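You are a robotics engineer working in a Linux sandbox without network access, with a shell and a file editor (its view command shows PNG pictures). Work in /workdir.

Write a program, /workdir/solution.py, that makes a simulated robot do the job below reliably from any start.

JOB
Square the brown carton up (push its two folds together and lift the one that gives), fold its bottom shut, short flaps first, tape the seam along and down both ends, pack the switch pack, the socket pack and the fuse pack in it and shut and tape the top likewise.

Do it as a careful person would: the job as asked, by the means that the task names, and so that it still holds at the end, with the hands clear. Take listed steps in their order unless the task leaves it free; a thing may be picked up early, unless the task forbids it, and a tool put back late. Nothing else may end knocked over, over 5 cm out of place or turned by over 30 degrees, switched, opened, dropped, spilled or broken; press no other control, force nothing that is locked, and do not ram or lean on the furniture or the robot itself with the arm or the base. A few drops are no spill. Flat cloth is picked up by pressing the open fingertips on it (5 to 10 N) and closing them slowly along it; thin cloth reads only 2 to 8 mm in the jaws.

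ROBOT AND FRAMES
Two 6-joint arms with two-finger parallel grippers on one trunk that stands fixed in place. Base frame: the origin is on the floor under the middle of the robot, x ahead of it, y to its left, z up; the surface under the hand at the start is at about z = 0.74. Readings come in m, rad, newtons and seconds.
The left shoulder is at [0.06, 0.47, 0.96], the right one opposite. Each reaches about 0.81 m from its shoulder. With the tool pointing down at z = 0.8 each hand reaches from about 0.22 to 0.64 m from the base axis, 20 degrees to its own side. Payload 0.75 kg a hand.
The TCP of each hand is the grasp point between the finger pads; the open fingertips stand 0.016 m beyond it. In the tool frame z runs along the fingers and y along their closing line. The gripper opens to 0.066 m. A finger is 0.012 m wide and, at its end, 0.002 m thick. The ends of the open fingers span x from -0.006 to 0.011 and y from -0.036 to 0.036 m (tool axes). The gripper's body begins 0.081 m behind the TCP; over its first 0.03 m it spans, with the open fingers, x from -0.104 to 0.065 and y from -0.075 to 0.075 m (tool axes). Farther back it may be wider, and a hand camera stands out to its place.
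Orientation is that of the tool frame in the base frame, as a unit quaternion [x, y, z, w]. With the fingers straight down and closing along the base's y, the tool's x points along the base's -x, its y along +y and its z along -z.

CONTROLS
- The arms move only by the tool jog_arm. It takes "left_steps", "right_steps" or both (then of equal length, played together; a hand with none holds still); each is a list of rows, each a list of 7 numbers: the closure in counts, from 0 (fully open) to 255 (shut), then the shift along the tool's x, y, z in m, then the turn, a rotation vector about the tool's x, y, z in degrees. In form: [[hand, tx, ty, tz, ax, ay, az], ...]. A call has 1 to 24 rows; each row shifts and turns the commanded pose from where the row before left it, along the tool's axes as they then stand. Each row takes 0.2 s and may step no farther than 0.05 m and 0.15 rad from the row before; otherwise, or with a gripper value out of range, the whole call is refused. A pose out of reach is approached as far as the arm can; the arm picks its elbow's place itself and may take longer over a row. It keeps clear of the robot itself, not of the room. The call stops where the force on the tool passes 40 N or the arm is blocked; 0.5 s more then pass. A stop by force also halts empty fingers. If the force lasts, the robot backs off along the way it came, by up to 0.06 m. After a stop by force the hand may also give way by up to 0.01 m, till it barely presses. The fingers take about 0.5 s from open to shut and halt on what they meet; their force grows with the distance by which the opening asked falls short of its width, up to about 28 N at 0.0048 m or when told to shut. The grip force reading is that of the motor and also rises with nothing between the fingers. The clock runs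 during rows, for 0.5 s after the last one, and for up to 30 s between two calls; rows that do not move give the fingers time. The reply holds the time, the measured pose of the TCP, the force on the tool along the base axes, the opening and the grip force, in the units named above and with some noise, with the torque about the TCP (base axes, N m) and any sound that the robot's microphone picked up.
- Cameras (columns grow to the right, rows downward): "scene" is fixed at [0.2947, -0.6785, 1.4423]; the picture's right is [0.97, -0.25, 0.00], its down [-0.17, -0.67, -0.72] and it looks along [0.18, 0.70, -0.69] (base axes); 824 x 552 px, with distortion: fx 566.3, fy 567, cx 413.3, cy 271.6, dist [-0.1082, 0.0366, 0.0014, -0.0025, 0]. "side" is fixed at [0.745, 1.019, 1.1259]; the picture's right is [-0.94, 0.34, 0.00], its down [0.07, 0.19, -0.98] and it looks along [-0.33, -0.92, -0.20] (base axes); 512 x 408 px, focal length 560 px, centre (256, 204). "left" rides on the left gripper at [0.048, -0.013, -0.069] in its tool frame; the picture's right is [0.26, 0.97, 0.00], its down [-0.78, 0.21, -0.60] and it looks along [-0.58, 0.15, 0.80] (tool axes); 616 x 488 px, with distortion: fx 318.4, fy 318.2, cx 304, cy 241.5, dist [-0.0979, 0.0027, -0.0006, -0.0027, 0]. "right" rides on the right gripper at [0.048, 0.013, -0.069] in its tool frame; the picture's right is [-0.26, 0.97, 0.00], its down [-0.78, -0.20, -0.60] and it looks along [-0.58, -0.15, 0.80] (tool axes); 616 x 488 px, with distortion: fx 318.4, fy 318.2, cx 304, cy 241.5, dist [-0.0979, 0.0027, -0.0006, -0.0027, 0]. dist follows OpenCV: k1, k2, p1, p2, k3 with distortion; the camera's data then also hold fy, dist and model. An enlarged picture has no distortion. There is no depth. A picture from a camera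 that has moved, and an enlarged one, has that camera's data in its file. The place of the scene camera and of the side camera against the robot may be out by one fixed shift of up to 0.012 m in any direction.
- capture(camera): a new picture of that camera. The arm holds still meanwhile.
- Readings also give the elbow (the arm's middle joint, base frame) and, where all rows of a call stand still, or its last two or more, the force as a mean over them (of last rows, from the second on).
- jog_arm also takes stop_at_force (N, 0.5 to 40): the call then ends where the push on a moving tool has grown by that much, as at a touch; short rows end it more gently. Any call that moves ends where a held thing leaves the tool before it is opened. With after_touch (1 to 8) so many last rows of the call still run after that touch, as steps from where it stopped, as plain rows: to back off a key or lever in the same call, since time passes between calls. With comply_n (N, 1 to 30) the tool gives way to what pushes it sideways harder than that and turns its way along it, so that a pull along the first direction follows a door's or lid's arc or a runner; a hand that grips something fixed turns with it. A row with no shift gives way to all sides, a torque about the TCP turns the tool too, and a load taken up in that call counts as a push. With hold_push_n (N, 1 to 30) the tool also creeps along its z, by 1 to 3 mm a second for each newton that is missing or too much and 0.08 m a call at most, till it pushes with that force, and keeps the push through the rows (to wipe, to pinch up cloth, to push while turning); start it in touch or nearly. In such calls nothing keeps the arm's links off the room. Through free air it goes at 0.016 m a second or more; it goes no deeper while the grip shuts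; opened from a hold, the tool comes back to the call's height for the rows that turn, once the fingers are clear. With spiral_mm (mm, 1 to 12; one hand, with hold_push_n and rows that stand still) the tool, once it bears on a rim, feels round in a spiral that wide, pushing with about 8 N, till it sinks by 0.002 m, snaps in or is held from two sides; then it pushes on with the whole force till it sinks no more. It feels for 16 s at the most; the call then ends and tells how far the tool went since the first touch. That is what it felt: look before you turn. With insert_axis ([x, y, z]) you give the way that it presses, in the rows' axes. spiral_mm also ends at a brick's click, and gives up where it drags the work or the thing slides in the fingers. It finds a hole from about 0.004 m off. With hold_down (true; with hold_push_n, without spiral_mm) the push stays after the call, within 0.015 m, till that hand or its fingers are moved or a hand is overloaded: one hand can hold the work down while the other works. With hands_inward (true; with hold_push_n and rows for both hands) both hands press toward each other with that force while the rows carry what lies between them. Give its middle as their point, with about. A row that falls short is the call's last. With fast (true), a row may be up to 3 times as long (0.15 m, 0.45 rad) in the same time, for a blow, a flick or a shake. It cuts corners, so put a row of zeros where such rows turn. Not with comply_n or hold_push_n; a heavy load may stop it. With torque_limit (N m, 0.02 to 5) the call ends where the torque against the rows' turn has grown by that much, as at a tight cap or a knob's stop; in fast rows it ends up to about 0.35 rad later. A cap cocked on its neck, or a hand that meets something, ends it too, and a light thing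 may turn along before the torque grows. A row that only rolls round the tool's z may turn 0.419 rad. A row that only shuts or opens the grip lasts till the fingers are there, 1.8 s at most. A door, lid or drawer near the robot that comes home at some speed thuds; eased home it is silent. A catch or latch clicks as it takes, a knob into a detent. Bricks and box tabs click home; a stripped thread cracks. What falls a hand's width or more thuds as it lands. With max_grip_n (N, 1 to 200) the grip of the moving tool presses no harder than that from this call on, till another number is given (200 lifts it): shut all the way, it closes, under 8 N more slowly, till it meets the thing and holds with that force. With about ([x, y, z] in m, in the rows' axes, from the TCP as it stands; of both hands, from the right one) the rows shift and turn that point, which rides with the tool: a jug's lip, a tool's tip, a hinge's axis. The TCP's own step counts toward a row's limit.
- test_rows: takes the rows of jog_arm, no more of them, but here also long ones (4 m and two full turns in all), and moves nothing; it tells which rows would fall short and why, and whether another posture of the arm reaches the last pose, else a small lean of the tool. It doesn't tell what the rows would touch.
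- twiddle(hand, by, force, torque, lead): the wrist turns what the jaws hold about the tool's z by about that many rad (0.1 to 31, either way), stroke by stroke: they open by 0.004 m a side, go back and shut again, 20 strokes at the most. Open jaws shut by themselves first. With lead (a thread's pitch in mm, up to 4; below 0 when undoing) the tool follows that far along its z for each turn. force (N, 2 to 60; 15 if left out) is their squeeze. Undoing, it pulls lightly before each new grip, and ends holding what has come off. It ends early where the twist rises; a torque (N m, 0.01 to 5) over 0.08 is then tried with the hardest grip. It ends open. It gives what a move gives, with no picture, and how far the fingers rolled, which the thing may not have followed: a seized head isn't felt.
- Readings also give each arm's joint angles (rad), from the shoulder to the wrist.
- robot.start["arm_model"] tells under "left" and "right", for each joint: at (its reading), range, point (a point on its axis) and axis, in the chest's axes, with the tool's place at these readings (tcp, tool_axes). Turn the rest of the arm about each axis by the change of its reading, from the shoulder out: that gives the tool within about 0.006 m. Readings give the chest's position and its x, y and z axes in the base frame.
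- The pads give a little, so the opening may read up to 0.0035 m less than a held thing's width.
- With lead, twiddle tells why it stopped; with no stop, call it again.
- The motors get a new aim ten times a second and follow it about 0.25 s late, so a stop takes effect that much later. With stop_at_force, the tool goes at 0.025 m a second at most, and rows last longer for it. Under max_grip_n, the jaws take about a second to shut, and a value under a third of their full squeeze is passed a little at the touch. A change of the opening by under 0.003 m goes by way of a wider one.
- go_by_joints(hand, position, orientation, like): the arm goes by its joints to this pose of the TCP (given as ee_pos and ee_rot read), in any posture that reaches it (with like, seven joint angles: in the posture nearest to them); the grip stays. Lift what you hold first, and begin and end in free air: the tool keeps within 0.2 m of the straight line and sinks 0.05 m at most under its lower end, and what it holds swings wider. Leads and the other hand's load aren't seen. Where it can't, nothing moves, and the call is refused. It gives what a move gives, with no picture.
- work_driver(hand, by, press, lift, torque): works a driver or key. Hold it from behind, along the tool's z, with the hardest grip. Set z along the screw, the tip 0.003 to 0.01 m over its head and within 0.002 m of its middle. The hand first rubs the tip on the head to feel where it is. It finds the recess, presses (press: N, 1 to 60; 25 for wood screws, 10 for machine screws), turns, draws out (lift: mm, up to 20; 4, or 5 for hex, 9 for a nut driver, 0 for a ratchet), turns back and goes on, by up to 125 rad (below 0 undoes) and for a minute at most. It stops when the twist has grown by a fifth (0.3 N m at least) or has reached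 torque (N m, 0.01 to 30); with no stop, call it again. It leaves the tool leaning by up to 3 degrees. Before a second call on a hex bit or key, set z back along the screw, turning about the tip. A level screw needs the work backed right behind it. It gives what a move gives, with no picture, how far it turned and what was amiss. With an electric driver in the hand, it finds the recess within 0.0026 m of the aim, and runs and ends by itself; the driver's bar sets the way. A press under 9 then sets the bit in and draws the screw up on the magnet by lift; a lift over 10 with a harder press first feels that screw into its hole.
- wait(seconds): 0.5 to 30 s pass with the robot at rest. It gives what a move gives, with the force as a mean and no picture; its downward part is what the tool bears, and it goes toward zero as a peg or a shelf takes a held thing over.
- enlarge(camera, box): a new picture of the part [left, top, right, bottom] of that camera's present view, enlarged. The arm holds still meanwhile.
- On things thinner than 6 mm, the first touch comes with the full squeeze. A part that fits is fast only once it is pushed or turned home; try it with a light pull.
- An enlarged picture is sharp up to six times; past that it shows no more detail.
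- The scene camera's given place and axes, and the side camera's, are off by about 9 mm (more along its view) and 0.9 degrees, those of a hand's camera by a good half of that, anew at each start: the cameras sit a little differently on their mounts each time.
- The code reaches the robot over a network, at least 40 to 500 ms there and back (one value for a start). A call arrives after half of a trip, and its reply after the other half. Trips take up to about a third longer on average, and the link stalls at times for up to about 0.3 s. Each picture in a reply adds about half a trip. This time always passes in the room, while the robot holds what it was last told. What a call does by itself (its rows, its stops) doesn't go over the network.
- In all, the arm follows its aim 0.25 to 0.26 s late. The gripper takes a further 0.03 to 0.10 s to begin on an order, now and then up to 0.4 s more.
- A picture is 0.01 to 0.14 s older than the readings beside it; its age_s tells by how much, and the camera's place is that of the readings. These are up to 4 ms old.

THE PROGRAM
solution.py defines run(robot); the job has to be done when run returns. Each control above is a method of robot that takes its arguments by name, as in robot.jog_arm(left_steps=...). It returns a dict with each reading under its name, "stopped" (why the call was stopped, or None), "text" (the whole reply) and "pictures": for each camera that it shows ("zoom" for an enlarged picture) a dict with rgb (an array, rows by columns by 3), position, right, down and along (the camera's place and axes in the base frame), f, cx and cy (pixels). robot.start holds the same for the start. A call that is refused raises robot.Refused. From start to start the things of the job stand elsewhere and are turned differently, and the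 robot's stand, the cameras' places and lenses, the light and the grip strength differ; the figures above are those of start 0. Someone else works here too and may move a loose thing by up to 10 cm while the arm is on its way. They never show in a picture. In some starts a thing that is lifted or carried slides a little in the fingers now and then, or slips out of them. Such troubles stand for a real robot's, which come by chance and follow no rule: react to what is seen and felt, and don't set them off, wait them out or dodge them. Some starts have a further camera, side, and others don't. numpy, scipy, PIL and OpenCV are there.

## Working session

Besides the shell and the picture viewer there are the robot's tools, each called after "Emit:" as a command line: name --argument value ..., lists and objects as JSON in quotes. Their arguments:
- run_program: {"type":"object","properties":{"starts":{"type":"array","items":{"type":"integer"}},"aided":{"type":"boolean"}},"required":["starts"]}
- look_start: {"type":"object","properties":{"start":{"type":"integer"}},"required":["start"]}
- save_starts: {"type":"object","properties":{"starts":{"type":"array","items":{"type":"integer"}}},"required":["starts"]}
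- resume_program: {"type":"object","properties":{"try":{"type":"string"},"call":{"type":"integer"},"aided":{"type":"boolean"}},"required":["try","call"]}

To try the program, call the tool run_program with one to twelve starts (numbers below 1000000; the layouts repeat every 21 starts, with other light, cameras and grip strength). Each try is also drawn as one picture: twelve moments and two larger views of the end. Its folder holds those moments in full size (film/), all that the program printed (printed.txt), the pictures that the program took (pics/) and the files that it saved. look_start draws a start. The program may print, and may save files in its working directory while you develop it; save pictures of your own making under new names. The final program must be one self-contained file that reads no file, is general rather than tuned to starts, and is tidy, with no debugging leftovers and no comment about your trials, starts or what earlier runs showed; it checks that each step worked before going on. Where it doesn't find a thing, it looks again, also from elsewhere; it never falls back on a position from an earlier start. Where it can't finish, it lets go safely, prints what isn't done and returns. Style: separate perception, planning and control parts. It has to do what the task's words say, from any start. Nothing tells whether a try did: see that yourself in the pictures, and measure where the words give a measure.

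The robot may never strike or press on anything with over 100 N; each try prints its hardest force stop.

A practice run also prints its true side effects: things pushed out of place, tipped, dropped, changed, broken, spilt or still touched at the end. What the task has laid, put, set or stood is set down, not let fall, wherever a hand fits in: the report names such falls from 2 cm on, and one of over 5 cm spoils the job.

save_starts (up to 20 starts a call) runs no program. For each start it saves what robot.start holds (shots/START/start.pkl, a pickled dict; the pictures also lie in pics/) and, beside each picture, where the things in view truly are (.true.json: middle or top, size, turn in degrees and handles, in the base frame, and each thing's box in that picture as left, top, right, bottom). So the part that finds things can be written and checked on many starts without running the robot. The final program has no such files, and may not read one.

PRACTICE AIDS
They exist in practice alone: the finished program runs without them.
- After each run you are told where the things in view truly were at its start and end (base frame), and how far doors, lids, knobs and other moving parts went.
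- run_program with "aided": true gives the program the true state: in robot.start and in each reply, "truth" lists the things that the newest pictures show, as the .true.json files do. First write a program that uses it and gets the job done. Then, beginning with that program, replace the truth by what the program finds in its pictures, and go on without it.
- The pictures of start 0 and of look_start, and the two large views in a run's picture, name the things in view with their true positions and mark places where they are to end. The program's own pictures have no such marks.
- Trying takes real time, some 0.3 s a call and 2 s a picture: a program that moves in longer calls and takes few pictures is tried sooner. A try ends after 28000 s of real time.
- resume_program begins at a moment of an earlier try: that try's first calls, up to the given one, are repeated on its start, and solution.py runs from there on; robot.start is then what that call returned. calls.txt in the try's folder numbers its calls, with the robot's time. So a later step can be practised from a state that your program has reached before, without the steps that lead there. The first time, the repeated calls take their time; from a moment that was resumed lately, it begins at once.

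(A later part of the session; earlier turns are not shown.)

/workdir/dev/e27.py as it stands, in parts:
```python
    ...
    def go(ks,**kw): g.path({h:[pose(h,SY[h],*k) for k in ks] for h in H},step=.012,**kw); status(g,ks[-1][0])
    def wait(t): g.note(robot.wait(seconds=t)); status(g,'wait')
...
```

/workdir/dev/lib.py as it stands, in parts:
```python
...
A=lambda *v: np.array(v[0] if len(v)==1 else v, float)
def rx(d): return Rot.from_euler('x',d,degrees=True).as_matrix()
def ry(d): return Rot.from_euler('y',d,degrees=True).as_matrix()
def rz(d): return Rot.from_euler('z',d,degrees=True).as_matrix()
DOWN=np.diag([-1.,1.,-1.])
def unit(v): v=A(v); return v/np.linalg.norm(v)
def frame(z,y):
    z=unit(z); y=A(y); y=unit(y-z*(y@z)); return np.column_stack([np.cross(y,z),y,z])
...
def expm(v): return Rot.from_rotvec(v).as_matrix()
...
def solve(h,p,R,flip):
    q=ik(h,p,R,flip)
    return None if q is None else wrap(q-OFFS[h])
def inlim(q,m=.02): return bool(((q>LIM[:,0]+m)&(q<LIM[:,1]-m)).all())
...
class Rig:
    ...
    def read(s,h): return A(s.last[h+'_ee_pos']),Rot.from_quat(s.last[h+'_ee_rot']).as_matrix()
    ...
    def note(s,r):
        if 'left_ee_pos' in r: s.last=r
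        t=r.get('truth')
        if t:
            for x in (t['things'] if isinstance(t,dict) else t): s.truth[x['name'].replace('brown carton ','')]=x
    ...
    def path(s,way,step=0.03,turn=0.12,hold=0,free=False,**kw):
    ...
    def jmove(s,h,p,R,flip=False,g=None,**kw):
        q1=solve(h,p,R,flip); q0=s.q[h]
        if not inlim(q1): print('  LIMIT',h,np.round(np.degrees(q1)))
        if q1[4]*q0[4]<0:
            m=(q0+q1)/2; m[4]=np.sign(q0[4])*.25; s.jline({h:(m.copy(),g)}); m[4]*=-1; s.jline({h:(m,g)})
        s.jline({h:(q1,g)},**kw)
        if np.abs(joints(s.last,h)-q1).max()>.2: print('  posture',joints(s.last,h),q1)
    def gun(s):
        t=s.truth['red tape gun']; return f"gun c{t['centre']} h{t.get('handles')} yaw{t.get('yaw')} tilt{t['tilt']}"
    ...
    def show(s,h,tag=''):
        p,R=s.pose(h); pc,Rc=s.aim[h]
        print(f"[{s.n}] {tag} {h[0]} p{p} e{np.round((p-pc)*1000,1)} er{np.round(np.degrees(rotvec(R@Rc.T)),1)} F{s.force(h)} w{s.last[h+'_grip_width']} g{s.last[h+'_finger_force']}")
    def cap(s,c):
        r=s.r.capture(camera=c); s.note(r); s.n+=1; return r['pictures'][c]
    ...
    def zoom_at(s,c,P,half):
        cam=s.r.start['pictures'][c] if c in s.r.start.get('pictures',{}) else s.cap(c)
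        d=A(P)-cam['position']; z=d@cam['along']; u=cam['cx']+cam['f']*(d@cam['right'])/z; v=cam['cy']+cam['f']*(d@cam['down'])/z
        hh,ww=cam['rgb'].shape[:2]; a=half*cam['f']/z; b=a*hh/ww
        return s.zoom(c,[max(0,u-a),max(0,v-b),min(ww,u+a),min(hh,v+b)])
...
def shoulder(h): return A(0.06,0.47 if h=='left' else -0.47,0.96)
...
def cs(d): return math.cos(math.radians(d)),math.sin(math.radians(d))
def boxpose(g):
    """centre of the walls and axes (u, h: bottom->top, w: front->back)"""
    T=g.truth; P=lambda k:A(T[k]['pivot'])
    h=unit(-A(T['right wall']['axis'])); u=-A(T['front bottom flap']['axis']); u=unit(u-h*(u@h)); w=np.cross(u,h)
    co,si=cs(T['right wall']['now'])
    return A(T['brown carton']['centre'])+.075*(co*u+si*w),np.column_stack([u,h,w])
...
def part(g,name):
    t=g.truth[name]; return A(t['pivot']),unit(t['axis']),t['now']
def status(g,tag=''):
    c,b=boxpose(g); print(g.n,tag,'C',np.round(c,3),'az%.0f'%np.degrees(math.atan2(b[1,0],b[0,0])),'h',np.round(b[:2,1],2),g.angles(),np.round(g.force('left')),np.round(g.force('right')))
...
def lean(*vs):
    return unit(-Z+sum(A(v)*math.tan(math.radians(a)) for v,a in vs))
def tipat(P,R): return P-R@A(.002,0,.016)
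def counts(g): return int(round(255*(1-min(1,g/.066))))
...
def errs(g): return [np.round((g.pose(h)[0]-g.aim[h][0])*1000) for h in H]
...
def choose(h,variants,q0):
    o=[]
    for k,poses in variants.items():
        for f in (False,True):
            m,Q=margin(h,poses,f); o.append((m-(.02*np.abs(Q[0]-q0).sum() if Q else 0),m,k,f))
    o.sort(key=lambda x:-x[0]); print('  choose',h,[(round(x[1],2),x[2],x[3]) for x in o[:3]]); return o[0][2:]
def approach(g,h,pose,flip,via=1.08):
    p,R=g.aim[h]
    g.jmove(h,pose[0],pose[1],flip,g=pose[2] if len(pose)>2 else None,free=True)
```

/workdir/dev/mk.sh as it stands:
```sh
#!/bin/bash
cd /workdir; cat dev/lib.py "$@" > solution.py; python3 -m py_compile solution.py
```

Emit:
resume_program --try "037_start19" --call 78 --aided true

```text
start 19: the program ran to its end; ended at 353 s after 19 calls; force stops 0; side effects: none; picture: runs/042_start19/film.png
truly, at the start (base frame, m): brown carton middle [0.363, -0.089, 0.742], turned -87.0 degrees; switch pack middle [0.452, 0.159, 0.757], turned -175.0 degrees; brown carton inside top [0.318, -0.091, 0.818], turned -87.0 degrees; socket pack middle [0.61, 0.132, 0.759], turned 118.0 degrees; fuse pack middle [0.63, -0.096, 0.757], turned 72.0 degrees; brown carton back wall middle [0.371, -0.238, 0.751], turned to 178.0 degrees (shut 90.0, open 0.0); brown carton right wall middle [0.373, -0.274, 0.744], turned to 2.0 degrees (shut 90.0, open 0.0); brown carton back bottom flap middle [0.282, -0.243, 0.751], turned to 0.0 degrees (shut 90.0, open 0.0); brown carton back top flap middle [0.46, -0.234, 0.751], turned to 0.0 degrees (shut 90.0, open 0.0); brown carton right bottom flap middle [0.288, -0.278, 0.744], turned to -0.0 degrees (shut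 90.0, open 0.0); brown carton right top flap middle [0.458, -0.269, 0.744], turned to -0.0 degrees (shut 90.0, open 0.0); brown carton left wall middle [0.361, -0.054, 0.748], turned to 2.0 degrees (shut 90.0, open 0.0); brown carton front bottom flap middle [0.274, -0.094, 0.742], turned to 0.0 degrees (shut 90.0, open 0.0); brown carton front top flap middle [0.452, -0.084, 0.742], turned to 0.0 degrees (shut 90.0, open 0.0); brown carton left bottom flap middle [0.276, -0.058, 0.748], turned to 0.0 degrees (shut 90.0, open 0.0); brown carton left top flap middle [0.446, -0.049, 0.748], turned to 0.0 degrees (shut 90.0, open 0.0)
truly, at the end (base frame, m): brown carton middle [0.328, -0.155, 0.866], turned -42.0 degrees; switch pack middle [0.452, 0.159, 0.757], turned -175.0 degrees; brown carton inside top [0.38, -0.098, 0.911], turned -42.0 degrees; socket pack middle [0.61, 0.132, 0.759], turned 118.0 degrees; fuse pack middle [0.63, -0.096, 0.757], turned 72.0 degrees; brown carton left bottom flap middle [0.326, -0.05, 0.925], turned to 71.7 degrees (shut 90.0, open 0.0); brown carton right bottom flap middle [0.439, -0.15, 0.924], turned to 73.7 degrees (shut 90.0, open 0.0); brown carton front bottom flap middle [0.328, -0.155, 0.955], turned to -1.3 degrees (shut 90.0, open 0.0); brown carton left wall middle [0.3, -0.025, 0.866], turned to 87.5 degrees (shut 90.0, open 0.0); brown carton right wall middle [0.465, -0.176, 0.866], turned to 87.5 degrees (shut 90.0, open 0.0); brown carton back bottom flap middle [0.437, -0.045, 0.955], turned to -1.3 degrees (shut 90.0, open 0.0); brown carton back wall middle [0.437, -0.046, 0.866], turned to 92.5 degrees (shut 90.0, open 0.0); brown carton left top flap middle [0.301, -0.025, 0.782], turned to 1.0 degrees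 (shut 90.0, open 0.0); brown carton right top flap middle [0.466, -0.176, 0.782], turned to -1.1 degrees (shut 90.0, open 0.0); brown carton front top flap middle [0.328, -0.155, 0.778], turned to -0.0 degrees (shut 90.0, open 0.0); brown carton back top flap middle [0.436, -0.047, 0.778], turned to 1.9 degrees (shut 90.0, open 0.0)
truly, parts that move: brown carton back wall turns from 90 (shut) to 0 (open) degrees: 178 at the start, 92.5 to 178 on the way, 92.5 at the end; brown carton right wall turns from 90 (shut) to 0 (open) degrees: 2 at the start, 2 to 87.5 on the way, 87.5 at the end; brown carton back bottom flap turns from 90 (shut) to 0 (open) degrees: 0 at the start, -1.5 to 0 on the way, -1.3 at the end; brown carton back top flap turns from 90 (shut) to 0 (open) degrees: 0 at the start, 0 to 2.1 on the way, 1.9 at the end; brown carton right bottom flap turns from 90 (shut) to 0 (open) degrees: -0 at the start, -0 to 122.6 on the way, 73.7 at the end; brown carton right top flap turns from 90 (shut) to 0 (open) degrees: -0 at the start, -1.3 to -0 on the way, -1.1 at the end; brown carton left wall turns from 90 (shut) to 0 (open) degrees: 2 at the start, 2 to 87.5 on the way, 87.5 at the end; brown carton front bottom flap turns from 90 (shut) to 0 (open) degrees: 0 at the start, -1.5 to 0 on the way, -1.3 at the end
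1  C [ 0.381 -0.105  0.866] az-42 h [-0. -0.] bbf=-2 btf=2 fbf=-2 lbf=62 ltf=1 rbf=60 rtf=-1 rw=87 [ 2. -2. -3.] [-13.  -7.  -4.]
  settle left [-3. -1. 12.] [-1. -0. -0.]
  settle right [ 3. -2. -4.] [ 1. -1. -2.]
4 35 C [ 0.381 -0.105  0.866] az-42 h [-0. -0.] bbf=-2 btf=2 fbf=-2 lbf=62 ltf=1 rbf=60 rtf=-1 rw=87 [-0. -1.  4.] [14.  8.  2.]
5 100 C [ 0.381 -0.105  0.866] az-42 h [-0. -0.] bbf=-2 btf=2 fbf=-2 lbf=93 ltf=1 rbf=93 rtf=-1 rw=87 [-9. 14. -1.] [11.  5.  2.]
5 wait C [ 0.381 -0.106  0.866] az-42 h [-0. -0.] bbf=-1 btf=2 fbf=-1 lbf=94 ltf=1 rbf=92 rtf=-1 rw=88 [-2.  4.  2.] [4. 2. 2.]
6 35 C [ 0.381 -0.104  0.866] az-42 h [-0. -0.] bbf=-1 btf=2 fbf=-1 lbf=62 ltf=1 rbf=60 rtf=-1 rw=87 [  7. -12.   1.] [-12.  -6.  -3.]
6 wait C [ 0.381 -0.104  0.866] az-42 h [-0. -0.] bbf=-1 btf=2 fbf=-1 lbf=62 ltf=1 rbf=60 rtf=-1 rw=87 [ 3. -5. -1.] [-4. -1.  0.]
7  C [ 0.381 -0.104  0.866] az-42 h [-0. -0.] bbf=-1 btf=2 fbf=-1 lbf=62 ltf=1 rbf=60 rtf=-1 rw=87 [ 3. -5. -1.] [-4. -1.  0.]
8 112 C [ 0.381 -0.104  0.866] az-42 h [-0. -0.] bbf=-1 btf=2 fbf=-1 lbf=104 ltf=1 rbf=107 rtf=-1 rw=87 [-8. 13.  0.] [ 1. -1.  5.]
8 wait C [ 0.381 -0.104  0.866] az-42 h [-0. -0.] bbf=-1 btf=2 fbf=-1 lbf=105 ltf=1 rbf=111 rtf=-1 rw=87 [-2.  4.  3.] [1. 1. 4.]
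9 35 C [ 0.381 -0.102  0.866] az-42 h [-0. -0.] bbf=-1 btf=2 fbf=-1 lbf=62 ltf=1 rbf=65 rtf=-1 rw=87 [  6. -11.   0.] [-12.  -7.  -4.]
9 wait C [ 0.381 -0.102  0.866] az-42 h [-0. -0.] bbf=-1 btf=2 fbf=-1 lbf=62 ltf=1 rbf=65 rtf=-1 rw=87 [ 2. -4. -0.] [-3. -1.  0.]
10  C [ 0.381 -0.102  0.866] az-42 h [-0. -0.] bbf=-1 btf=2 fbf=-1 lbf=62 ltf=1 rbf=65 rtf=-1 rw=87 [ 2. -4. -0.] [-3. -1.  0.]
11 124 C [ 0.382 -0.102  0.866] az-42 h [-0. -0.] bbf=-1 btf=2 fbf=-1 lbf=115 ltf=1 rbf=120 rtf=-1 rw=88 [-0. -1.  4.] [1. 0. 7.]
11 wait C [ 0.382 -0.102  0.866] az-42 h [-0. -0.] bbf=-1 btf=2 fbf=-1 lbf=119 ltf=1 rbf=123 rtf=-1 rw=88 [-2.  1.  3.] [ 0. -0.  4.]
12 35 C [ 0.381 -0.102  0.866] az-42 h [-0. -0.] bbf=-1 btf=2 fbf=-1 lbf=72 ltf=1 rbf=74 rtf=-1 rw=88 [  6. -11.   1.] [-12.  -6.  -3.]
12 wait C [ 0.381 -0.102  0.866] az-42 h [-0. -0.] bbf=-1 btf=2 fbf=-1 lbf=72 ltf=1 rbf=74 rtf=-1 rw=88 [ 3. -4.  0.] [-4. -2. -1.]
13  C [ 0.381 -0.102  0.866] az-42 h [-0. -0.] bbf=-1 btf=2 fbf=-1 lbf=72 ltf=1 rbf=74 rtf=-1 rw=88 [ 3. -4.  0.] [-4. -2. -1.]
```

```bash
cd /workdir; head -5 runs/041_start19/printed.txt | cut -c1-200; ls runs/041_start19 runs/041_start19/film; cat runs/041_start19/*.txt | grep -i "on the way" | cut -c1-1500
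```

```text
1  C [ 0.402 -0.115  0.866] az-37 h [-0. -0.] bbf=-1 fbf=-1 ftf=1 lbf=96 ltf=1 rbf=96 rtf=-1 rw=88 [ 1. -1.  1.] [ -6. -11.  -5.]
  settle right [ 3. -0. -2.] [ 2. -1. -3.]
3 (0.055, -0.05) C [ 0.402 -0.115  0.866] az-37 h [-0. -0.] bbf=-1 fbf=-1 ftf=1 lbf=96 ltf=1 rbf=96 rtf=-1 rw=88 [-0. -0.  1.] [ 6. 10.  1.]
4 (0.055, 0.036) C [ 0.402 -0.115  0.866] az-37 h [-0. -0.] bbf=-1 fbf=-1 ftf=1 lbf=127 ltf=1 rbf=96 rtf=-1 rw=88 [ 0. -0.  0.] [0. 1. 4.]
4  C [ 0.402 -0.115  0.866] az-37 h [-0. -0.] bbf=-1 fbf=-1 ftf=1 lbf=130 ltf=1 rbf=96 rtf=-1 rw=88 [ 1.  0. -0.] [-1. -3.  2.]
runs/041_start19:
calls.txt
film
film.png
pics
printed.txt
solution.py

runs/041_start19/film:
00_162s.png
01_173s.png
02_182s.png
03_193s.png
04_205s.png
05_214s.png
06_214s.png
07_251s.png
08_265s.png
09_280s.png
10_311s.png
11_320s.png
```

```bash
cd /workdir
cat > dev/e28.py <<'E'
def pair(g,names,Rf,K,tag,pics=()):
    C,B=boxpose(g); u=B[:,0]
    PN={h:part(g,n)[0] for h,n in zip(H,names)}
    d=unit((PN['right']-PN['left'])*A(1,1,0))
    def pose(h,sy,th,r,tilt,gr=255,off=.0035):
        n=d if h=='left' else -d
        R=frame(Rf(h,n,u,tilt),sy*n)
        c,s=cs(th); tip=PN[h]+r*(c*Z+s*n)+off*(s*Z-c*n)
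        return tipat(tip,R),R,gr
    SY={}
    for h in H:
        SY[h],f=choose(h,{sy:[pose(h,sy,*k) for ks in K for k in ks] for sy in(1,-1)},g.q[h])
        approach(g,h,pose(h,SY[h],*K[0][0]),f)
    for i,ks in enumerate(K[1:]):
        g.path({h:[pose(h,SY[h],*k) for k in ks] for h in H},step=.01); status(g,tag+str(ks[-1][0]))
        if i in pics: g.zoom_at('scene',C+.05*Z,.22)
        if tag=='L' and i==1 and min(g.truth[n]['now'] for n in names)<12: 
            g.path({h:[pose(h,SY[h],*k) for k in K[0]] for h in H},step=.02); return False
    return True
def short(g,mx):
    return pair(g,('left bottom flap','right bottom flap'),lambda h,n,u,t:lean((n,t)),[[(10,.14,25)],[(60,.055,22),(90,.055,15),(120,.055,10),(mx,.055,5)],[(120,.055,10),(90,.055,15),(60,.055,22),(10,.14,25)]],'S')
def long(g):
    return pair(g,('back bottom flap','front bottom flap'),lambda h,n,u,t:lean((n,t)) if h=='right' else lean((n,t-25),(u,38)),
      [[(0,.12,30,255,.025)],[(0,.055,30,255,.02)],[(0,.055,30),(30,.055,30)],[(45,.052,32)],[(60,.05,35)],[(75,.045,38)],[(90,.045,40)],[(100,.045,40)],[(60,.05,35),(20,.1,30)]],'L',(6,7))
def run(robot):
    g=Rig(robot); g.cap('scene'); status(g)
    for mx in (136,142,148,156):
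        short(g,mx)
        if long(g): break
E
dev/mk.sh dev/e28.py; tail -2 runs/042_start19/calls.txt
```

```text
96 352.7 s wait
97 353.1 s capture
```

Emit:
resume_program --try "037_start19" --call 78 --aided true

```text
start 19: the program crashed; ended at 180 s after 13 calls; force stops 0; side effects: none; picture: runs/043_start19/film.png
truly, at the start (base frame, m): brown carton middle [0.363, -0.089, 0.742], turned -87.0 degrees; switch pack middle [0.452, 0.159, 0.757], turned -175.0 degrees; brown carton inside top [0.318, -0.091, 0.818], turned -87.0 degrees; socket pack middle [0.61, 0.132, 0.759], turned 118.0 degrees; fuse pack middle [0.63, -0.096, 0.757], turned 72.0 degrees; brown carton back wall middle [0.371, -0.238, 0.751], turned to 178.0 degrees (shut 90.0, open 0.0); brown carton right wall middle [0.373, -0.274, 0.744], turned to 2.0 degrees (shut 90.0, open 0.0); brown carton back bottom flap middle [0.282, -0.243, 0.751], turned to 0.0 degrees (shut 90.0, open 0.0); brown carton back top flap middle [0.46, -0.234, 0.751], turned to 0.0 degrees (shut 90.0, open 0.0); brown carton right bottom flap middle [0.288, -0.278, 0.744], turned to -0.0 degrees (shut 90.0, open 0.0); brown carton right top flap middle [0.458, -0.269, 0.744], turned to -0.0 degrees (shut 90.0, open 0.0); brown carton left wall middle [0.361, -0.054, 0.748], turned to 2.0 degrees (shut 90.0, open 0.0); brown carton front bottom flap middle [0.274, -0.094, 0.742], turned to 0.0 degrees (shut 90.0, open 0.0); brown carton front top flap middle [0.452, -0.084, 0.742], turned to 0.0 degrees (shut 90.0, open 0.0); brown carton left bottom flap middle [0.276, -0.058, 0.748], turned to 0.0 degrees (shut 90.0, open 0.0); brown carton left top flap middle [0.446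, -0.049, 0.748], turned to 0.0 degrees (shut 90.0, open 0.0)
truly, at the end (base frame, m): brown carton middle [0.345, -0.155, 0.866], turned -40.0 degrees; switch pack middle [0.452, 0.159, 0.757], turned -175.0 degrees; brown carton inside top [0.394, -0.097, 0.911], turned -40.0 degrees; socket pack middle [0.61, 0.132, 0.759], turned 118.0 degrees; fuse pack middle [0.63, -0.096, 0.757], turned 72.0 degrees; brown carton front bottom flap middle [0.345, -0.155, 0.955], turned to 1.1 degrees (shut 90.0, open 0.0); brown carton left bottom flap middle [0.336, -0.048, 0.928], turned to 67.4 degrees (shut 90.0, open 0.0); brown carton back bottom flap middle [0.444, -0.04, 0.955], turned to 1.4 degrees (shut 90.0, open 0.0); brown carton right bottom flap middle [0.453, -0.147, 0.928], turned to 68.0 degrees (shut 90.0, open 0.0); brown carton left wall middle [0.31, -0.025, 0.866], turned to 89.5 degrees (shut 90.0, open 0.0); brown carton back wall middle [0.445, -0.039, 0.866], turned to 90.5 degrees (shut 90.0, open 0.0); brown carton right wall middle [0.48, -0.17, 0.866], turned to 89.5 degrees (shut 90.0, open 0.0); brown carton front top flap middle [0.344, -0.156, 0.778], turned to -0.5 degrees (shut 90.0, open 0.0); brown carton left top flap middle [0.31, -0.025, 0.782], turned to 1.2 degrees (shut 90.0, open 0.0); brown carton back top flap middle [0.445, -0.04, 0.778], turned to 1.3 degrees (shut 90.0, open 0.0); brown carton right top flap middle [0.48, -0.17, 0.782], turned to -1.2 degrees (shut 90.0, open 0.0)
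truly, parts that move: brown carton back wall turns from 90 (shut) to 0 (open) degrees: 178 at the start, 90.1 to 178 on the way, 90.5 at the end; brown carton right wall turns from 90 (shut) to 0 (open) degrees: 2 at the start, 2 to 89.9 on the way, 89.5 at the end; brown carton back bottom flap turns from 90 (shut) to 0 (open) degrees: 0 at the start, -1.5 to 7.2 on the way, 1.4 at the end; brown carton back top flap turns from 90 (shut) to 0 (open) degrees: 0 at the start, 0 to 3.7 on the way, 1.3 at the end; brown carton right bottom flap turns from 90 (shut) to 0 (open) degrees: -0 at the start, -0 to 131.2 on the way, 68 at the end; brown carton right top flap turns from 90 (shut) to 0 (open) degrees: -0 at the start, -1.3 to -0 on the way, -1.2 at the end; brown carton left wall turns from 90 (shut) to 0 (open) degrees: 2 at the start, 2 to 89.9 on the way, 89.5 at the end; brown carton front bottom flap turns from 90 (shut) to 0 (open) degrees: 0 at the start, -1.5 to 7.1 on the way, 1.1 at the end
 rbf=60 rtf=-1 rw=87 [ 2. -2. -3.] [-13.  -7.  -4.]
  choose left [(np.float64(0.32), 1, False), (np.float64(0.33), -1, False), (np.float64(-5.65), -1, True)]
  settle left [-3.  0. 10.] [-1. -1. -1.]
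  choose right [(np.float64(0.24), 1, False), (np.float64(0.1), -1, False), (np.float64(-0.16), -1, True)]
  settle right [ 3. -1. -3.] [ 1. -0. -1.]
6 S136 C [ 0.382 -0.105  0.866] az-42 h [-0. -0.] bbf=-2 btf=2 fbf=-2 lbf=127 ltf=1 rbf=131 rtf=-1 rw=87 [-6. 10. -0.] [0. 3. 4.]
7 S10 C [ 0.382 -0.105  0.866] az-42 h [-0. -0.] bbf=-1 btf=2 fbf=-1 lbf=68 ltf=1 rbf=68 rtf=-1 rw=87 [ 0.  1. -5.] [-14.  -7.  -7.]
  choose left [(0.4, -1, False), (np.float64(-0.03), 1, False), (np.float64(-5.66), 1, True)]
  choose right [(0.4, -1, False), (0.4, 1, False), (np.float64(0.01), 1, True)]
10 L0 C [ 0.382 -0.105  0.866] az-42 h [-0. -0.] bbf=-1 btf=2 fbf=-1 lbf=68 ltf=1 rbf=68 rtf=-1 rw=87 [1. 1. 3.] [0. 1. 4.]
11 L30 C [ 0.399 -0.098  0.866] az-44 h [-0. -0.] bbf=7 btf=4 fbf=7 ftf=-2 lbf=68 ltf=1 rbf=68 rtf=-1 rw=90 [-1. 19.  2.] [-15. -16.   1.]
  choose left [(np.float64(0.33), 1, False), (np.float64(0.34), -1, False), (np.float64(-5.65), -1, True)]
  choose right [(-9, 1, False), (-9, 1, True), (-9, -1, False)]
Traceback (most recent call last):
  File "solution.py", line 263, in run
    short(g,mx)
    ~~~~~^^^^^^
  File "solution.py", line 256, in short
    return pair(g,('left bottom flap','right bottom flap'),lambda h,n,u,t:lean((n,t)),[[(10,.14,25)],[(60,.055,22),(90,.055,15),(120,.055,10),(mx,.055,5)],[(120,.055,10),(90,.055,15),(60,.055,22),(10,.14,25)]],'S')
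  File "solution.py", line 248, in pair
    approach(g,h,pose(h,SY[h],*K[0][0]),f)
    ~~~~~~~~^^^^^^^^^^^^^^^^^^^^^^^^^^^^^^
  File "solution.py", line 235, in approach
    g.jmove(h,pose[0],pose[1],flip,g=pose[2] if len(pose)>2 else None,free=True)
    ~~~~~~~^^^^^^^^^^^^^^^^^^^^^^^^^^^^^^^^^^^^^^^^^^^^^^^^^^^^^^^^^^^^^^^^^^^^^
  File "solution.py", line 119, in jmove
    if not inlim(q1): print('  LIMIT',h,np.round(np.degrees(q1)))
           ~~~~~^^^^
  File "solution.py", line 22, in inlim
    def inlim(q,m=.02): return bool(((q>LIM[:,0]+m)&(q<LIM[:,1]-m)).all())
                                      ^^^^^^^^^^^^
TypeError: '<' not supported between instances of 'float' and 'NoneType'
```

```bash
cd /workdir; python3 - <<'E'
s=open('dev/lib.py').read()
s=s.replace("def tipat(P,R)","""def within(h,P,R,far=.578):
    \"\"\"lean the tool about its fingertip P towards the shoulder until the wrist is within reach\"\"\"
    for _ in range(90):
        d=shoulder(h)-P
        if np.linalg.norm(d+.216*R[:,2])<=far: break
        R=expm(unit(np.cross(-R[:,2],d))*.01)@R
    return R
def tipat(P,R)""")
open('dev/lib.py','w').write(s)
s=open('dev/e28.py').read()
s=s.replace("        return tipat(tip,R),R,gr","        R=within(h,tip,R); return tipat(tip,R),R,gr")
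s=s.replace("        if i in pics","        if tag=='S' and i==0: g.note(g.r.wait(seconds=8)); status(g,'held')\n        if i in pics")
s=s.replace("(136,142,148,156)","(138,144,150,158)")
open('dev/e28.py','w').write(s)
E
dev/mk.sh dev/e28.py
```

```text
(no output)
```

Emit:
resume_program --try "037_start19" --call 78 --aided true

```text
start 19: the program ran to its end; ended at 308 s after 44 calls; force stops 0; side effects: none; picture: runs/044_start19/film.png
truly, at the start (base frame, m): brown carton middle [0.363, -0.089, 0.742], turned -87.0 degrees; switch pack middle [0.452, 0.159, 0.757], turned -175.0 degrees; brown carton inside top [0.318, -0.091, 0.818], turned -87.0 degrees; socket pack middle [0.61, 0.132, 0.759], turned 118.0 degrees; fuse pack middle [0.63, -0.096, 0.757], turned 72.0 degrees; brown carton back wall middle [0.371, -0.238, 0.751], turned to 178.0 degrees (shut 90.0, open 0.0); brown carton right wall middle [0.373, -0.274, 0.744], turned to 2.0 degrees (shut 90.0, open 0.0); brown carton back bottom flap middle [0.282, -0.243, 0.751], turned to 0.0 degrees (shut 90.0, open 0.0); brown carton back top flap middle [0.46, -0.234, 0.751], turned to 0.0 degrees (shut 90.0, open 0.0); brown carton right bottom flap middle [0.288, -0.278, 0.744], turned to -0.0 degrees (shut 90.0, open 0.0); brown carton right top flap middle [0.458, -0.269, 0.744], turned to -0.0 degrees (shut 90.0, open 0.0); brown carton left wall middle [0.361, -0.054, 0.748], turned to 2.0 degrees (shut 90.0, open 0.0); brown carton front bottom flap middle [0.274, -0.094, 0.742], turned to 0.0 degrees (shut 90.0, open 0.0); brown carton front top flap middle [0.452, -0.084, 0.742], turned to 0.0 degrees (shut 90.0, open 0.0); brown carton left bottom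 flap middle [0.276, -0.058, 0.748], turned to 0.0 degrees (shut 90.0, open 0.0); brown carton left top flap middle [0.446, -0.049, 0.748], turned to 0.0 degrees (shut 90.0, open 0.0)
truly, at the end (base frame, m): brown carton middle [0.371, -0.147, 0.866], turned -32.0 degrees; switch pack middle [0.452, 0.159, 0.757], turned -175.0 degrees; brown carton inside top [0.411, -0.081, 0.911], turned -32.0 degrees; socket pack middle [0.61, 0.132, 0.759], turned 118.0 degrees; fuse pack middle [0.63, -0.096, 0.757], turned 72.0 degrees; brown carton back bottom flap middle [0.454, -0.024, 0.955], turned to 9.3 degrees (shut 90.0, open 0.0); brown carton front bottom flap middle [0.371, -0.146, 0.955], turned to 1.1 degrees (shut 90.0, open 0.0); brown carton right bottom flap middle [0.478, -0.12, 0.912], turned to 91.2 degrees (shut 90.0, open 0.0); brown carton left bottom flap middle [0.35, -0.046, 0.915], turned to 87.1 degrees (shut 90.0, open 0.0); brown carton back wall middle [0.457, -0.019, 0.866], turned to 92.6 degrees (shut 90.0, open 0.0); brown carton right wall middle [0.509, -0.141, 0.866], turned to 87.4 degrees (shut 90.0, open 0.0); brown carton left wall middle [0.319, -0.024, 0.866], turned to 87.4 degrees (shut 90.0, open 0.0); brown carton back top flap middle [0.456, -0.02, 0.778], turned to 1.3 degrees (shut 90.0, open 0.0); brown carton front top flap middle [0.371, -0.147, 0.778], turned to -0.1 degrees (shut 90.0, open 0.0); brown carton right top flap middle [0.51, -0.142, 0.782], turned to -1.2 degrees (shut 90.0, open 0.0); brown carton left top flap middle [0.319, -0.025, 0.782], turned to 1.1 degrees (shut 90.0, open 0.0)
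truly, parts that move: brown carton back wall turns from 90 (shut) to 0 (open) degrees: 178 at the start, 90.5 to 178 on the way, 92.6 at the end; brown carton right wall turns from 90 (shut) to 0 (open) degrees: 2 at the start, 2 to 89.5 on the way, 87.4 at the end; brown carton back bottom flap turns from 90 (shut) to 0 (open) degrees: 0 at the start, -1.5 to 24.3 on the way, 9.3 at the end; brown carton back top flap turns from 90 (shut) to 0 (open) degrees: 0 at the start, 0 to 3 on the way, 1.3 at the end; brown carton right bottom flap turns from 90 (shut) to 0 (open) degrees: -0 at the start, -0 to 151 on the way, 91.2 at the end; brown carton right top flap turns from 90 (shut) to 0 (open) degrees: -0 at the start, -1.3 to -0 on the way, -1.2 at the end; brown carton left wall turns from 90 (shut) to 0 (open) degrees: 2 at the start, 2 to 89.5 on the way, 87.4 at the end; brown carton front bottom flap turns from 90 (shut) to 0 (open) degrees: 0 at the start, -1.5 to 11.9 on the way, 1.1 at the end
, -1, False), (np.float64(0.03), 1, False), (np.float64(-5.67), 1, True)]
  choose right [(0.4, -1, False), (0.4, 1, False), (np.float64(-5.67), 1, True)]
19 L0 C [ 0.395 -0.099  0.866] az-40 h [-0. -0.] bbf=1 btf=1 fbf=1 lbf=81 ltf=1 rbf=84 rtf=-1 rw=89 [0. 1. 3.] [1. 0. 4.]
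20 L30 C [ 0.41  -0.09   0.866] az-40 h [-0. -0.] bbf=22 btf=1 fbf=12 lbf=81 ltf=1 rbf=85 rtf=-1 rw=89 [-4. 15. -1.] [ -9. -12.   0.]
  choose left [(np.float64(0.37), 1, False), (np.float64(0.38), -1, False), (np.float64(-5.64), -1, True)]
  choose right [(0.4, 1, False), (np.float64(0.21), -1, False), (np.float64(-0.05), -1, True)]
24 S150 C [ 0.401 -0.095  0.866] az-37 h [-0. -0.] bbf=7 btf=2 fbf=1 lbf=138 ltf=1 rbf=146 rtf=-1 rw=88 [-4.  8.  5.] [2. 1. 5.]
24 held C [ 0.401 -0.095  0.866] az-37 h [-0. -0.] bbf=7 btf=2 fbf=1 lbf=138 ltf=1 rbf=147 rtf=-1 rw=88 [-3.  5.  5.] [-5. -2.  3.]
25 S10 C [ 0.401 -0.095  0.866] az-37 h [-0. -0.] bbf=7 btf=2 fbf=1 lbf=84 ltf=1 rbf=89 rtf=-1 rw=88 [ 0. -1. -4.] [ 4.  3. -0.]
  choose left [(0.4, -1, False), (np.float64(0.11), 1, False), (np.float64(-5.63), 1, True)]
  choose right [(0.4, -1, False), (0.4, 1, False), (np.float64(-0.06), 1, True)]
28 L0 C [ 0.401 -0.095  0.866] az-37 h [-0. -0.] bbf=7 btf=2 fbf=1 lbf=84 ltf=1 rbf=89 rtf=-1 rw=88 [ 1. -0.  4.] [2. 1. 4.]
29 L30 C [ 0.416 -0.086  0.866] az-37 h [-0. -0.] bbf=22 btf=1 fbf=11 lbf=84 ltf=1 rbf=89 rtf=-1 rw=88 [-4. 16. -1.] [ -8. -12.   0.]
  choose left [(np.float64(0.37), 1, False), (np.float64(0.38), -1, False), (np.float64(-5.64), -1, True)]
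  choose right [(0.4, 1, False), (np.float64(0.26), -1, False), (np.float64(-0.05), -1, True)]
33 S158 C [ 0.408 -0.089  0.866] az-34 h [-0. -0.] bbf=8 btf=2 fbf=1 lbf=142 ltf=1 rbf=151 rtf=-1 rw=87 [ 4. -4.  8.] [0. 4. 9.]
33 held C [ 0.408 -0.089  0.866] az-34 h [-0. -0.] bbf=8 btf=2 fbf=1 lbf=143 ltf=1 rbf=151 rtf=-1 rw=87 [-2.  3.  7.] [-1.  4.  6.]
34 S10 C [ 0.408 -0.089  0.866] az-34 h [-0. -0.] bbf=8 btf=2 fbf=1 lbf=87 ltf=1 rbf=92 rtf=-1 rw=87 [ 0.  0. -4.] [ 0.  1. -5.]
  choose left [(0.4, -1, False), (np.float64(0.16), 1, False), (np.float64(-5.63), 1, True)]
  settle left [ 3.  1. -3.] [ 1.  0. -4.]
  choose right [(0.4, -1, False), (0.4, 1, False), (np.float64(-0.03), 1, True)]
38 L0 C [ 0.408 -0.089  0.866] az-34 h [-0. -0.] bbf=8 btf=2 fbf=1 lbf=87 ltf=1 rbf=92 rtf=-1 rw=87 [2. 0. 4.] [1. 0. 4.]
39 L30 C [ 0.423 -0.08   0.866] az-34 h [-0. -0.] bbf=24 btf=2 fbf=11 lbf=87 ltf=1 rbf=92 rtf=-1 rw=88 [-5. 16. -1.] [ -8. -12.   0.]
```

```bash
cd /workdir; grep -v choose runs/044_start19/printed.txt | head -14 | cut -c1-150; cat runs/044_start19/calls.txt | sed -n 79,100p | tr '\n' ';'
```

```text
1  C [ 0.381 -0.105  0.866] az-42 h [-0. -0.] bbf=-2 btf=2 fbf=-2 lbf=62 ltf=1 rbf=60 rtf=-1 rw=87 [ 2. -2. -3.] [-13.  -7.  -4.]
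  settle left [-3. -0. 10.] [-1. -1.  0.]
  settle right [ 3. -1. -4.] [ 1.  0. -2.]
6 S138 C [ 0.381 -0.105  0.866] az-42 h [-0. -0.] bbf=-2 btf=2 fbf=-2 lbf=125 ltf=1 rbf=132 rtf=-1 rw=87 [-1.  3.  2.] [1. 2. 4.]
6 held C [ 0.381 -0.105  0.866] az-42 h [-0. -0.] bbf=-1 btf=2 fbf=-1 lbf=127 ltf=1 rbf=133 rtf=-1 rw=87 [-2.  1.  3.] [-2.  1.  4.]
7 S10 C [ 0.383 -0.105  0.866] az-42 h [-0. -0.] bbf=-1 btf=2 fbf=-1 lbf=76 ltf=1 rbf=80 rtf=-1 rw=88 [ 1. -0. -4.] [-14.  -7.  -6.]
10 L0 C [ 0.383 -0.105  0.866] az-42 h [-0. -0.] bbf=-1 btf=2 fbf=-1 lbf=76 ltf=1 rbf=80 rtf=-1 rw=88 [1. 0. 4.] [1. 1. 3.]
11 L30 C [ 0.398 -0.098  0.866] az-43 h [-0. -0.] bbf=14 btf=3 fbf=10 ftf=-2 lbf=76 ltf=1 rbf=80 rtf=-1 rw=90 [-2. 18.  0.] [-14. -15.   1.]
15 S144 C [ 0.395 -0.098  0.866] az-40 h [-0. -0.] bbf=1 btf=1 fbf=1 lbf=133 ltf=1 rbf=139 rtf=-1 rw=89 [-5.  9.  1.] [0. 0. 5.]
15 held C [ 0.395 -0.098  0.866] az-40 h [-0. -0.] bbf=1 btf=1 fbf=1 lbf=134 ltf=1 rbf=140 rtf=-1 rw=89 [-0.  2.  2.] [-1.  0.  4.]
16 S10 C [ 0.395 -0.099  0.866] az-40 h [-0. -0.] bbf=1 btf=1 fbf=1 lbf=81 ltf=1 rbf=84 rtf=-1 rw=89 [ 2. -2. -4.] [-3. -1. -5.]
19 L0 C [ 0.395 -0.099  0.866] az-40 h [-0. -0.] bbf=1 btf=1 fbf=1 lbf=81 ltf=1 rbf=84 rtf=-1 rw=89 [0. 1. 3.] [1. 0. 4.]
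20 L30 C [ 0.41  -0.09   0.866] az-40 h [-0. -0.] bbf=22 btf=1 fbf=12 lbf=81 ltf=1 rbf=85 rtf=-1 rw=89 [-4. 15. -1.] [ -9. -12.   0.]
24 S150 C [ 0.401 -0.095  0.866] az-37 h [-0. -0.] bbf=7 btf=2 fbf=1 lbf=138 ltf=1 rbf=146 rtf=-1 rw=88 [-4.  8.  5.] [2. 1. 5.]
79 148.2 s capture;80 149.6 s jog_arm;81 150.7 s go_by_joints;82 151.9 s jog_arm;83 153.0 s go_by_joints;84 157.9 s jog_arm;85 166.7 s wait;86 171.6 s jog_arm;87 175.0 s jog_arm;88 179.3 s jog_arm;89 181.5 s jog_arm;90 183.4 s jog_arm;91 185.2 s jog_arm;92 188.9 s jog_arm;93 193.1 s jog_arm;94 198.2 s jog_arm;95 207.0 s wait;96 212.1 s jog_arm;97 215.5 s jog_arm;98 219.6 s jog_arm;99 221.9 s jog_arm;100 223.7 s jog_arm;
```

```bash
cd /workdir
cat dev/e8.py dev/e9.py
cat > dev/e29.py <<'E'
def run(robot):
    g=Rig(robot); g.cap('scene'); status(g)
    names=('back bottom flap','front bottom flap')
    C,B=boxpose(g); u=B[:,0]
    PN={h:part(g,n)[0] for h,n in zip(H,names)}
    d=unit((PN['right']-PN['left'])*A(1,1,0)); bias={h:np.zeros(3) for h in H}
    def pose(h,sy,th,r,t,gr=255,off=.0035):
        n=d if h=='left' else -d
        R=frame(lean((n,t)) if h=='right' else lean((n,t-25),(u,38)),sy*n)
        c,s=cs(th); tip=PN[h]+r*(c*Z+s*n)+off*(s*Z-c*n)
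        R=within(h,tip,R); return tipat(tip,R)+bias[h],R,gr
    K=[[(0,.12,30,255,.025)],[(0,.058,30,255,.02)],[(0,.058,30)],[(12,.058,30)],[(25,.058,30)],[(40,.056,32)],[(55,.054,35)],[(70,.05,38)],[(82,.048,40)],[(92,.048,40)]]
    SY={}
    for h in H:
        SY[h],f=choose(h,{sy:[pose(h,sy,*k) for ks in K for k in ks] for sy in(1,-1)},g.q[h])
        approach(g,h,pose(h,SY[h],*K[0][0]),f)
    for i,ks in enumerate(K[1:]):
        g.path({h:[pose(h,SY[h],*k) for k in ks] for h in H},step=.01); status(g,ks[-1][0])
        for h in H:
            e=g.aim[h][0]-g.pose(h)[0]; bias[h]=e*min(1,.025/np.linalg.norm(e))*.8
        print('    ',errs(g))
    g.zoom_at('scene',C+.05*Z,.22);g.zoom_at('side',C+.05*Z,.22); g.note(robot.wait(seconds=6)); status(g)
    bias={h:np.zeros(3) for h in H}
    g.path({h:[pose(h,SY[h],*k) for k in [(60,.06,35),(20,.1,30),(10,.14,30)]] for h in H},step=.02); status(g)
    g.zoom_at('scene',C+.05*Z,.22)
E
dev/mk.sh dev/e29.py
```

```text
def run(robot):
    g=Rig(robot)
    g.both(([0.2,0.2,1.2],DOWN),([0.33,-0.36,0.95],DOWN),free=True)
    g.cap('right')
    G=g.truth['red tape gun']; T=ry(-33)@DOWN
    Rg=rz(G['yaw']); hp=A(G['handles'][0]); gp=hp+Rg@A(0.045,0,-0.007); R=Rg@T
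    g.jmove('right',gp+0.12*Z,R,flip=True)
    g.go('right',gp+0.04*Z,R,free=True); g.go('right',gp,R,step=.008); g.show('right'); print(g.gun())
    g.go('right',g=255); g.show('right','grip'); print(g.gun())
    g.go('right',gp+0.18*Z,R,step=.015,hold=2); g.show('right','lift'); print(g.gun())
    g.zoom_at('side',gp+0.18*Z+Rg@A(0.04,0,0),0.17)
    P=A(0.36,-0.15,0.98)
    g.jmove('right',P,rz(30)@ry(20)@rx(90)@T); g.show('right','up'); print(g.gun(),joints(g.last,'right')); g.cap('right')
    for az in (30,75,-15):
        Gm=rz(az)@ry(20)@rx(90)
        g.go('right',P,Gm@T,turn=.08); print(g.gun())
        if az==-15: g.zoom_at('side',P+Gm@A(0.05,0,0),0.19)
        g.zoom_at('side',P+Gm@A(0.185,-0.025,0),0.07); g.zoom_at('scene',P+Gm@A(0.185,-0.025,0),0.07)
def gunpose(g):
    t=g.truth['red tape gun']; c=A(t['centre']); d=unit(c-A(t['handles'][0]))
    gz=unit(np.cross(d,Z)); Gd=np.column_stack([d,np.cross(gz,d),gz]); G=Gd@rz(-10.5)
    return c+G@A(.141,-.05,0),G
def run(robot):
    g=Rig(robot); T=ry(-33)@DOWN
    def st(tag):
        ro,G=gunpose(g); print(tag,'roller',ro,'pitch %.0f'%np.degrees(np.arcsin(-G[2,0])),g.truth['red tape gun']['tilt'],g.force('right'),g.last['right_grip_width'],[k for k in g.truth if 'tape' in k and 'gun' not in k])
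    RL=frame(-Z+0.35*A(0.6,-.8,0),A(0,1,0))
    def put(P,pit,**kw):
        Gm=rz(3)@ry(pit)@rx(90); g.go('right',P-Gm@A(.19,-.033,0),Gm@T,**kw)
    P=A(0.46,0.02,0.80); put(P,60,free=True); st('above')
    ro,G=gunpose(g); off=P-ro; off[2]=0
    for z in (.77,.75,.735,.72):
        P[2]=z; put(P+off,60,step=.004); st(z)
    g.zoom_at('side',P+.03*Z,0.08)
    d=-rz(9)@A(1,0,0)
    for s in (0.03,0.07,0.13):
        put(P+off+s*d,60,step=.008); st(s)
    P=P+off+s*d; P[2]=.765
    g.zoom_at('side',P-0.05*d,0.13)
    put(P+0.03*Z+0.01*d,60,step=.008); st('up'); g.zoom_at('side',P-0.03*d,0.13)
    print(g.last['text'][-200:])
```

Emit:
resume_program --try "044_start19" --call 96 --aided true

```text
start 19: the program ran to its end; ended at 247 s after 22 calls; force stops 0; side effects: none; picture: runs/045_start19/film.png
truly, at the start (base frame, m): brown carton middle [0.363, -0.089, 0.742], turned -87.0 degrees; switch pack middle [0.452, 0.159, 0.757], turned -175.0 degrees; brown carton inside top [0.318, -0.091, 0.818], turned -87.0 degrees; socket pack middle [0.61, 0.132, 0.759], turned 118.0 degrees; fuse pack middle [0.63, -0.096, 0.757], turned 72.0 degrees; brown carton back wall middle [0.371, -0.238, 0.751], turned to 178.0 degrees (shut 90.0, open 0.0); brown carton right wall middle [0.373, -0.274, 0.744], turned to 2.0 degrees (shut 90.0, open 0.0); brown carton back bottom flap middle [0.282, -0.243, 0.751], turned to 0.0 degrees (shut 90.0, open 0.0); brown carton back top flap middle [0.46, -0.234, 0.751], turned to 0.0 degrees (shut 90.0, open 0.0); brown carton right bottom flap middle [0.288, -0.278, 0.744], turned to -0.0 degrees (shut 90.0, open 0.0); brown carton right top flap middle [0.458, -0.269, 0.744], turned to -0.0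 degrees (shut 90.0, open 0.0); brown carton left wall middle [0.361, -0.054, 0.748], turned to 2.0 degrees (shut 90.0, open 0.0); brown carton front bottom flap middle [0.274, -0.094, 0.742], turned to 0.0 degrees (shut 90.0, open 0.0); brown carton front top flap middle [0.452, -0.084, 0.742], turned to 0.0 degrees (shut 90.0, open 0.0); brown carton left bottom flap middle [0.276, -0.058, 0.748], turned to 0.0 degrees (shut 90.0, open 0.0); brown carton left top flap middle [0.446, -0.049, 0.748], turned to 0.0 degrees (shut 90.0, open 0.0)
truly, at the end (base frame, m): brown carton middle [0.348, -0.156, 0.866], turned -42.0 degrees; switch pack middle [0.452, 0.159, 0.757], turned -175.0 degrees; brown carton inside top [0.399, -0.098, 0.911], turned -42.0 degrees; socket pack middle [0.61, 0.132, 0.759], turned 118.0 degrees; fuse pack middle [0.63, -0.096, 0.757], turned 72.0 degrees; brown carton back bottom flap middle [0.427, -0.061, 0.94], turned to 52.7 degrees (shut 90.0, open 0.0); brown carton front bottom flap middle [0.369, -0.133, 0.94], turned to 52.7 degrees (shut 90.0, open 0.0); brown carton left bottom flap middle [0.344, -0.047, 0.914], turned to 88.4 degrees (shut 90.0, open 0.0); brown carton right bottom flap middle [0.452, -0.147, 0.914], turned to 88.4 degrees (shut 90.0, open 0.0); brown carton back wall middle [0.448, -0.038, 0.866], turned to 88.4 degrees (shut 90.0, open 0.0); brown carton left wall middle [0.315, -0.022, 0.866], turned to 91.6 degrees (shut 90.0, open 0.0); brown carton right wall middle [0.481, -0.171, 0.866], turned to 91.6 degrees (shut 90.0, open 0.0); brown carton back top flap middle [0.447, -0.038, 0.778], turned to 0.1 degrees (shut 90.0, open 0.0); brown carton front top flap middle [0.349, -0.155, 0.778],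 turned to 1.5 degrees (shut 90.0, open 0.0); brown carton left top flap middle [0.315, -0.023, 0.782], turned to 1.1 degrees (shut 90.0, open 0.0); brown carton right top flap middle [0.482, -0.172, 0.782], turned to -1.2 degrees (shut 90.0, open 0.0)
truly, parts that move: brown carton back wall turns from 90 (shut) to 0 (open) degrees: 178 at the start, 88.1 to 178 on the way, 88.4 at the end; brown carton right wall turns from 90 (shut) to 0 (open) degrees: 2 at the start, 2 to 91.9 on the way, 91.6 at the end; brown carton back bottom flap turns from 90 (shut) to 0 (open) degrees: 0 at the start, -1.5 to 90.3 on the way, 52.7 at the end; brown carton back top flap turns from 90 (shut) to 0 (open) degrees: 0 at the start, -1.9 to 13.2 on the way, 0.1 at the end; brown carton right bottom flap turns from 90 (shut) to 0 (open) degrees: -0 at the start, -0 to 141.2 on the way, 88.4 at the end; brown carton right top flap turns from 90 (shut) to 0 (open) degrees: -0 at the start, -1.3 to -0 on the way, -1.2 at the end; brown carton left wall turns from 90 (shut) to 0 (open) degrees: 2 at the start, 2 to 91.9 on the way, 91.6 at the end; brown carton front bottom flap turns from 90 (shut) to 0 (open) degrees: 0 at the start, -1.5 to 90.3 on the way, 52.7 at the end
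1  C [ 0.395 -0.097  0.866] az-39 h [-0. -0.] bbf=1 btf=1 fbf=1 lbf=81 ltf=1 rbf=85 rtf=-1 rw=88 [ 3. -5. -2.] [-3. -1. -4.]
  choose left [(0.4, -1, False), (np.float64(0.05), 1, False), (np.float64(-5.68), 1, True)]
  settle left [-2.  0.  9.] [1. 1. 2.]
  choose right [(0.4, -1, False), (0.4, 1, False), (np.float64(-5.67), 1, True)]
  settle right [ 2. -1.  8.] [ 1.  1. -2.]
6 0 C [ 0.395 -0.097  0.866] az-39 h [-0. -0.] bbf=1 btf=1 fbf=1 lbf=81 ltf=1 rbf=85 rtf=-1 rw=88 [ 1. -1.  3.] [-0.  2.  3.]
     [array([0., 0., 0.]), array([ 0.,  0., -2.])]
7 0 C [ 0.393 -0.101  0.866] az-39 h [-0. -0.] bbf=3 btf=1 fbf=2 lbf=81 ltf=1 rbf=85 rtf=-1 rw=88 [-7. 12. -3.] [-4. -6. -2.]
     [array([4., 2., 2.]), array([-0., -1., -2.])]
8 12 C [ 0.398 -0.097  0.866] az-40 h [-0. -0.] bbf=10 btf=1 fbf=8 lbf=81 ltf=1 rbf=85 rtf=-1 rw=88 [-4. 12. -0.] [-6. -9.  0.]
     [array([14., 10.,  3.]), array([ 0., -3., -2.])]
9 25 C [ 0.405 -0.092  0.866] az-39 h [-0. -0.] bbf=23 btf=3 fbf=14 lbf=81 ltf=1 rbf=85 rtf=-1 rw=89 [-3. 16. -1.] [ -8. -13.   0.]
     [array([26., 18.,  3.]), array([ 1., -4., -2.])]
10 40 C [ 0.411 -0.086  0.866] az-40 h [-0. -0.] bbf=27 btf=7 fbf=15 ftf=-5 lbf=82 ltf=1 rbf=85 rtf=-1 rw=89 [-4. 21.  7.] [ -7. -12.  15.]
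     [array([43., 32.,  9.]), array([ 0., -7.,  4.])]
11 55 C [ 0.422 -0.079  0.865] az-42 h [-0. -0.] bbf=31 btf=13 fbf=19 ftf=-12 lbf=83 ltf=1 rbf=86 rtf=-1 rw=89 [ 4. 13. 14.] [-10. -14.  22.]
     [array([58., 40., 18.]), array([ 5., -4., 18.])]
12 70 C [ 0.4   -0.101  0.866] az-42 h [0.01 0.01] bbf=60 btf=-2 fbf=76 ftf=11 lbf=89 ltf=1 rbf=89 rtf=-1 rw=91 [4. 2. 9.] [ 4. -2.  8.]
     [array([26., 12., 14.]), array([ 8., -2.,  6.])]
13 82 C [ 0.397 -0.1    0.866] az-43 h [0.01 0.01] bbf=81 btf=-2 fbf=75 ftf=11 lbf=89 ltf=1 rbf=89 rtf=-1 rw=92 [3. 0. 8.] [5. 3. 4.]
     [array([20.,  7., 13.]), array([ 7., -2.,  8.])]
14 92 C [ 0.397 -0.1    0.866] az-43 h [0.01 0.01] bbf=90 btf=-2 fbf=89 ftf=11 lbf=90 ltf=1 rbf=90 rtf=-1 rw=92 [ 3. -0. 10.] [1. 1. 8.]
     [array([18.,  6., 15.]), array([ 6., -1.,  6.])]
18  C [ 0.397 -0.1    0.866] az-43 h [0.01 0.01] bbf=90 btf=-2 fbf=90 ftf=11 lbf=90 ltf=1 rbf=90 rtf=-1 rw=92 [3. 0. 9.] [-0. -0.  8.]
19  C [ 0.396 -0.099  0.866] az-42 h [-0. -0.] bbf=53 fbf=53 ftf=2 lbf=88 ltf=1 rbf=88 rtf=-1 rw=92 [-8. 10. -4.] [-1. -0. -5.]
```

```bash
cd /workdir
cat > dev/e30.py <<'E'
def run(robot):
    g=Rig(robot); g.cap('scene'); status(g)
    g.go('left',A(.28,.12,1.08),free=True)
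    G=g.truth['red tape gun']; print(G); T=ry(-33)@DOWN
    Rg=rz(G['yaw']); hp=A(G['handles'][0]); gp=hp+Rg@A(0.045,0,-0.007); R=Rg@T
    g.go('right',A(.33,-.3,1.08))
    g.jmove('right',gp+0.14*Z,R,flip=True,g=0,free=True)
    g.go('right',gp+0.04*Z,R,free=True); g.go('right',gp,R,step=.008); g.show('right'); print(g.gun())
    g.go('right',g=255,max_grip_n=200); g.show('right','grip'); print(g.gun())
    g.go('right',gp+0.2*Z,R,step=.015,hold=2); g.show('right','lift'); print(g.gun())
    C,B=boxpose(g); u=B[:,0]; az=np.degrees(math.atan2(u[1],u[0]))
    def gpose(P,pit):
        Gm=rz(az)@ry(pit)@rx(90); return P-Gm@A(.19,-.033,0),Gm@T
    top=C+.054*Z
    for a,z,pit in ((.17,.06,85),(.13,-.045,85),(.12,.012,70),(0,.012,55),(-.1135,.012,45),(-.126,-.04,35),(-.13,-.04,65)):
        print(a,z,pit,[None if q is None else (np.round(np.degrees(q)),inlim(q)) for q in [solve('right',*gpose(top+a*u+z*Z,pit),f) for f in (False,True)]])
    print(np.round(np.degrees(g.q['right'])))
E
dev/mk.sh dev/e30.py; tail -3 runs/045_start19/calls.txt
```

```text
116 245.8 s jog_arm
117 246.1 s capture
118 246.6 s enlarge
```

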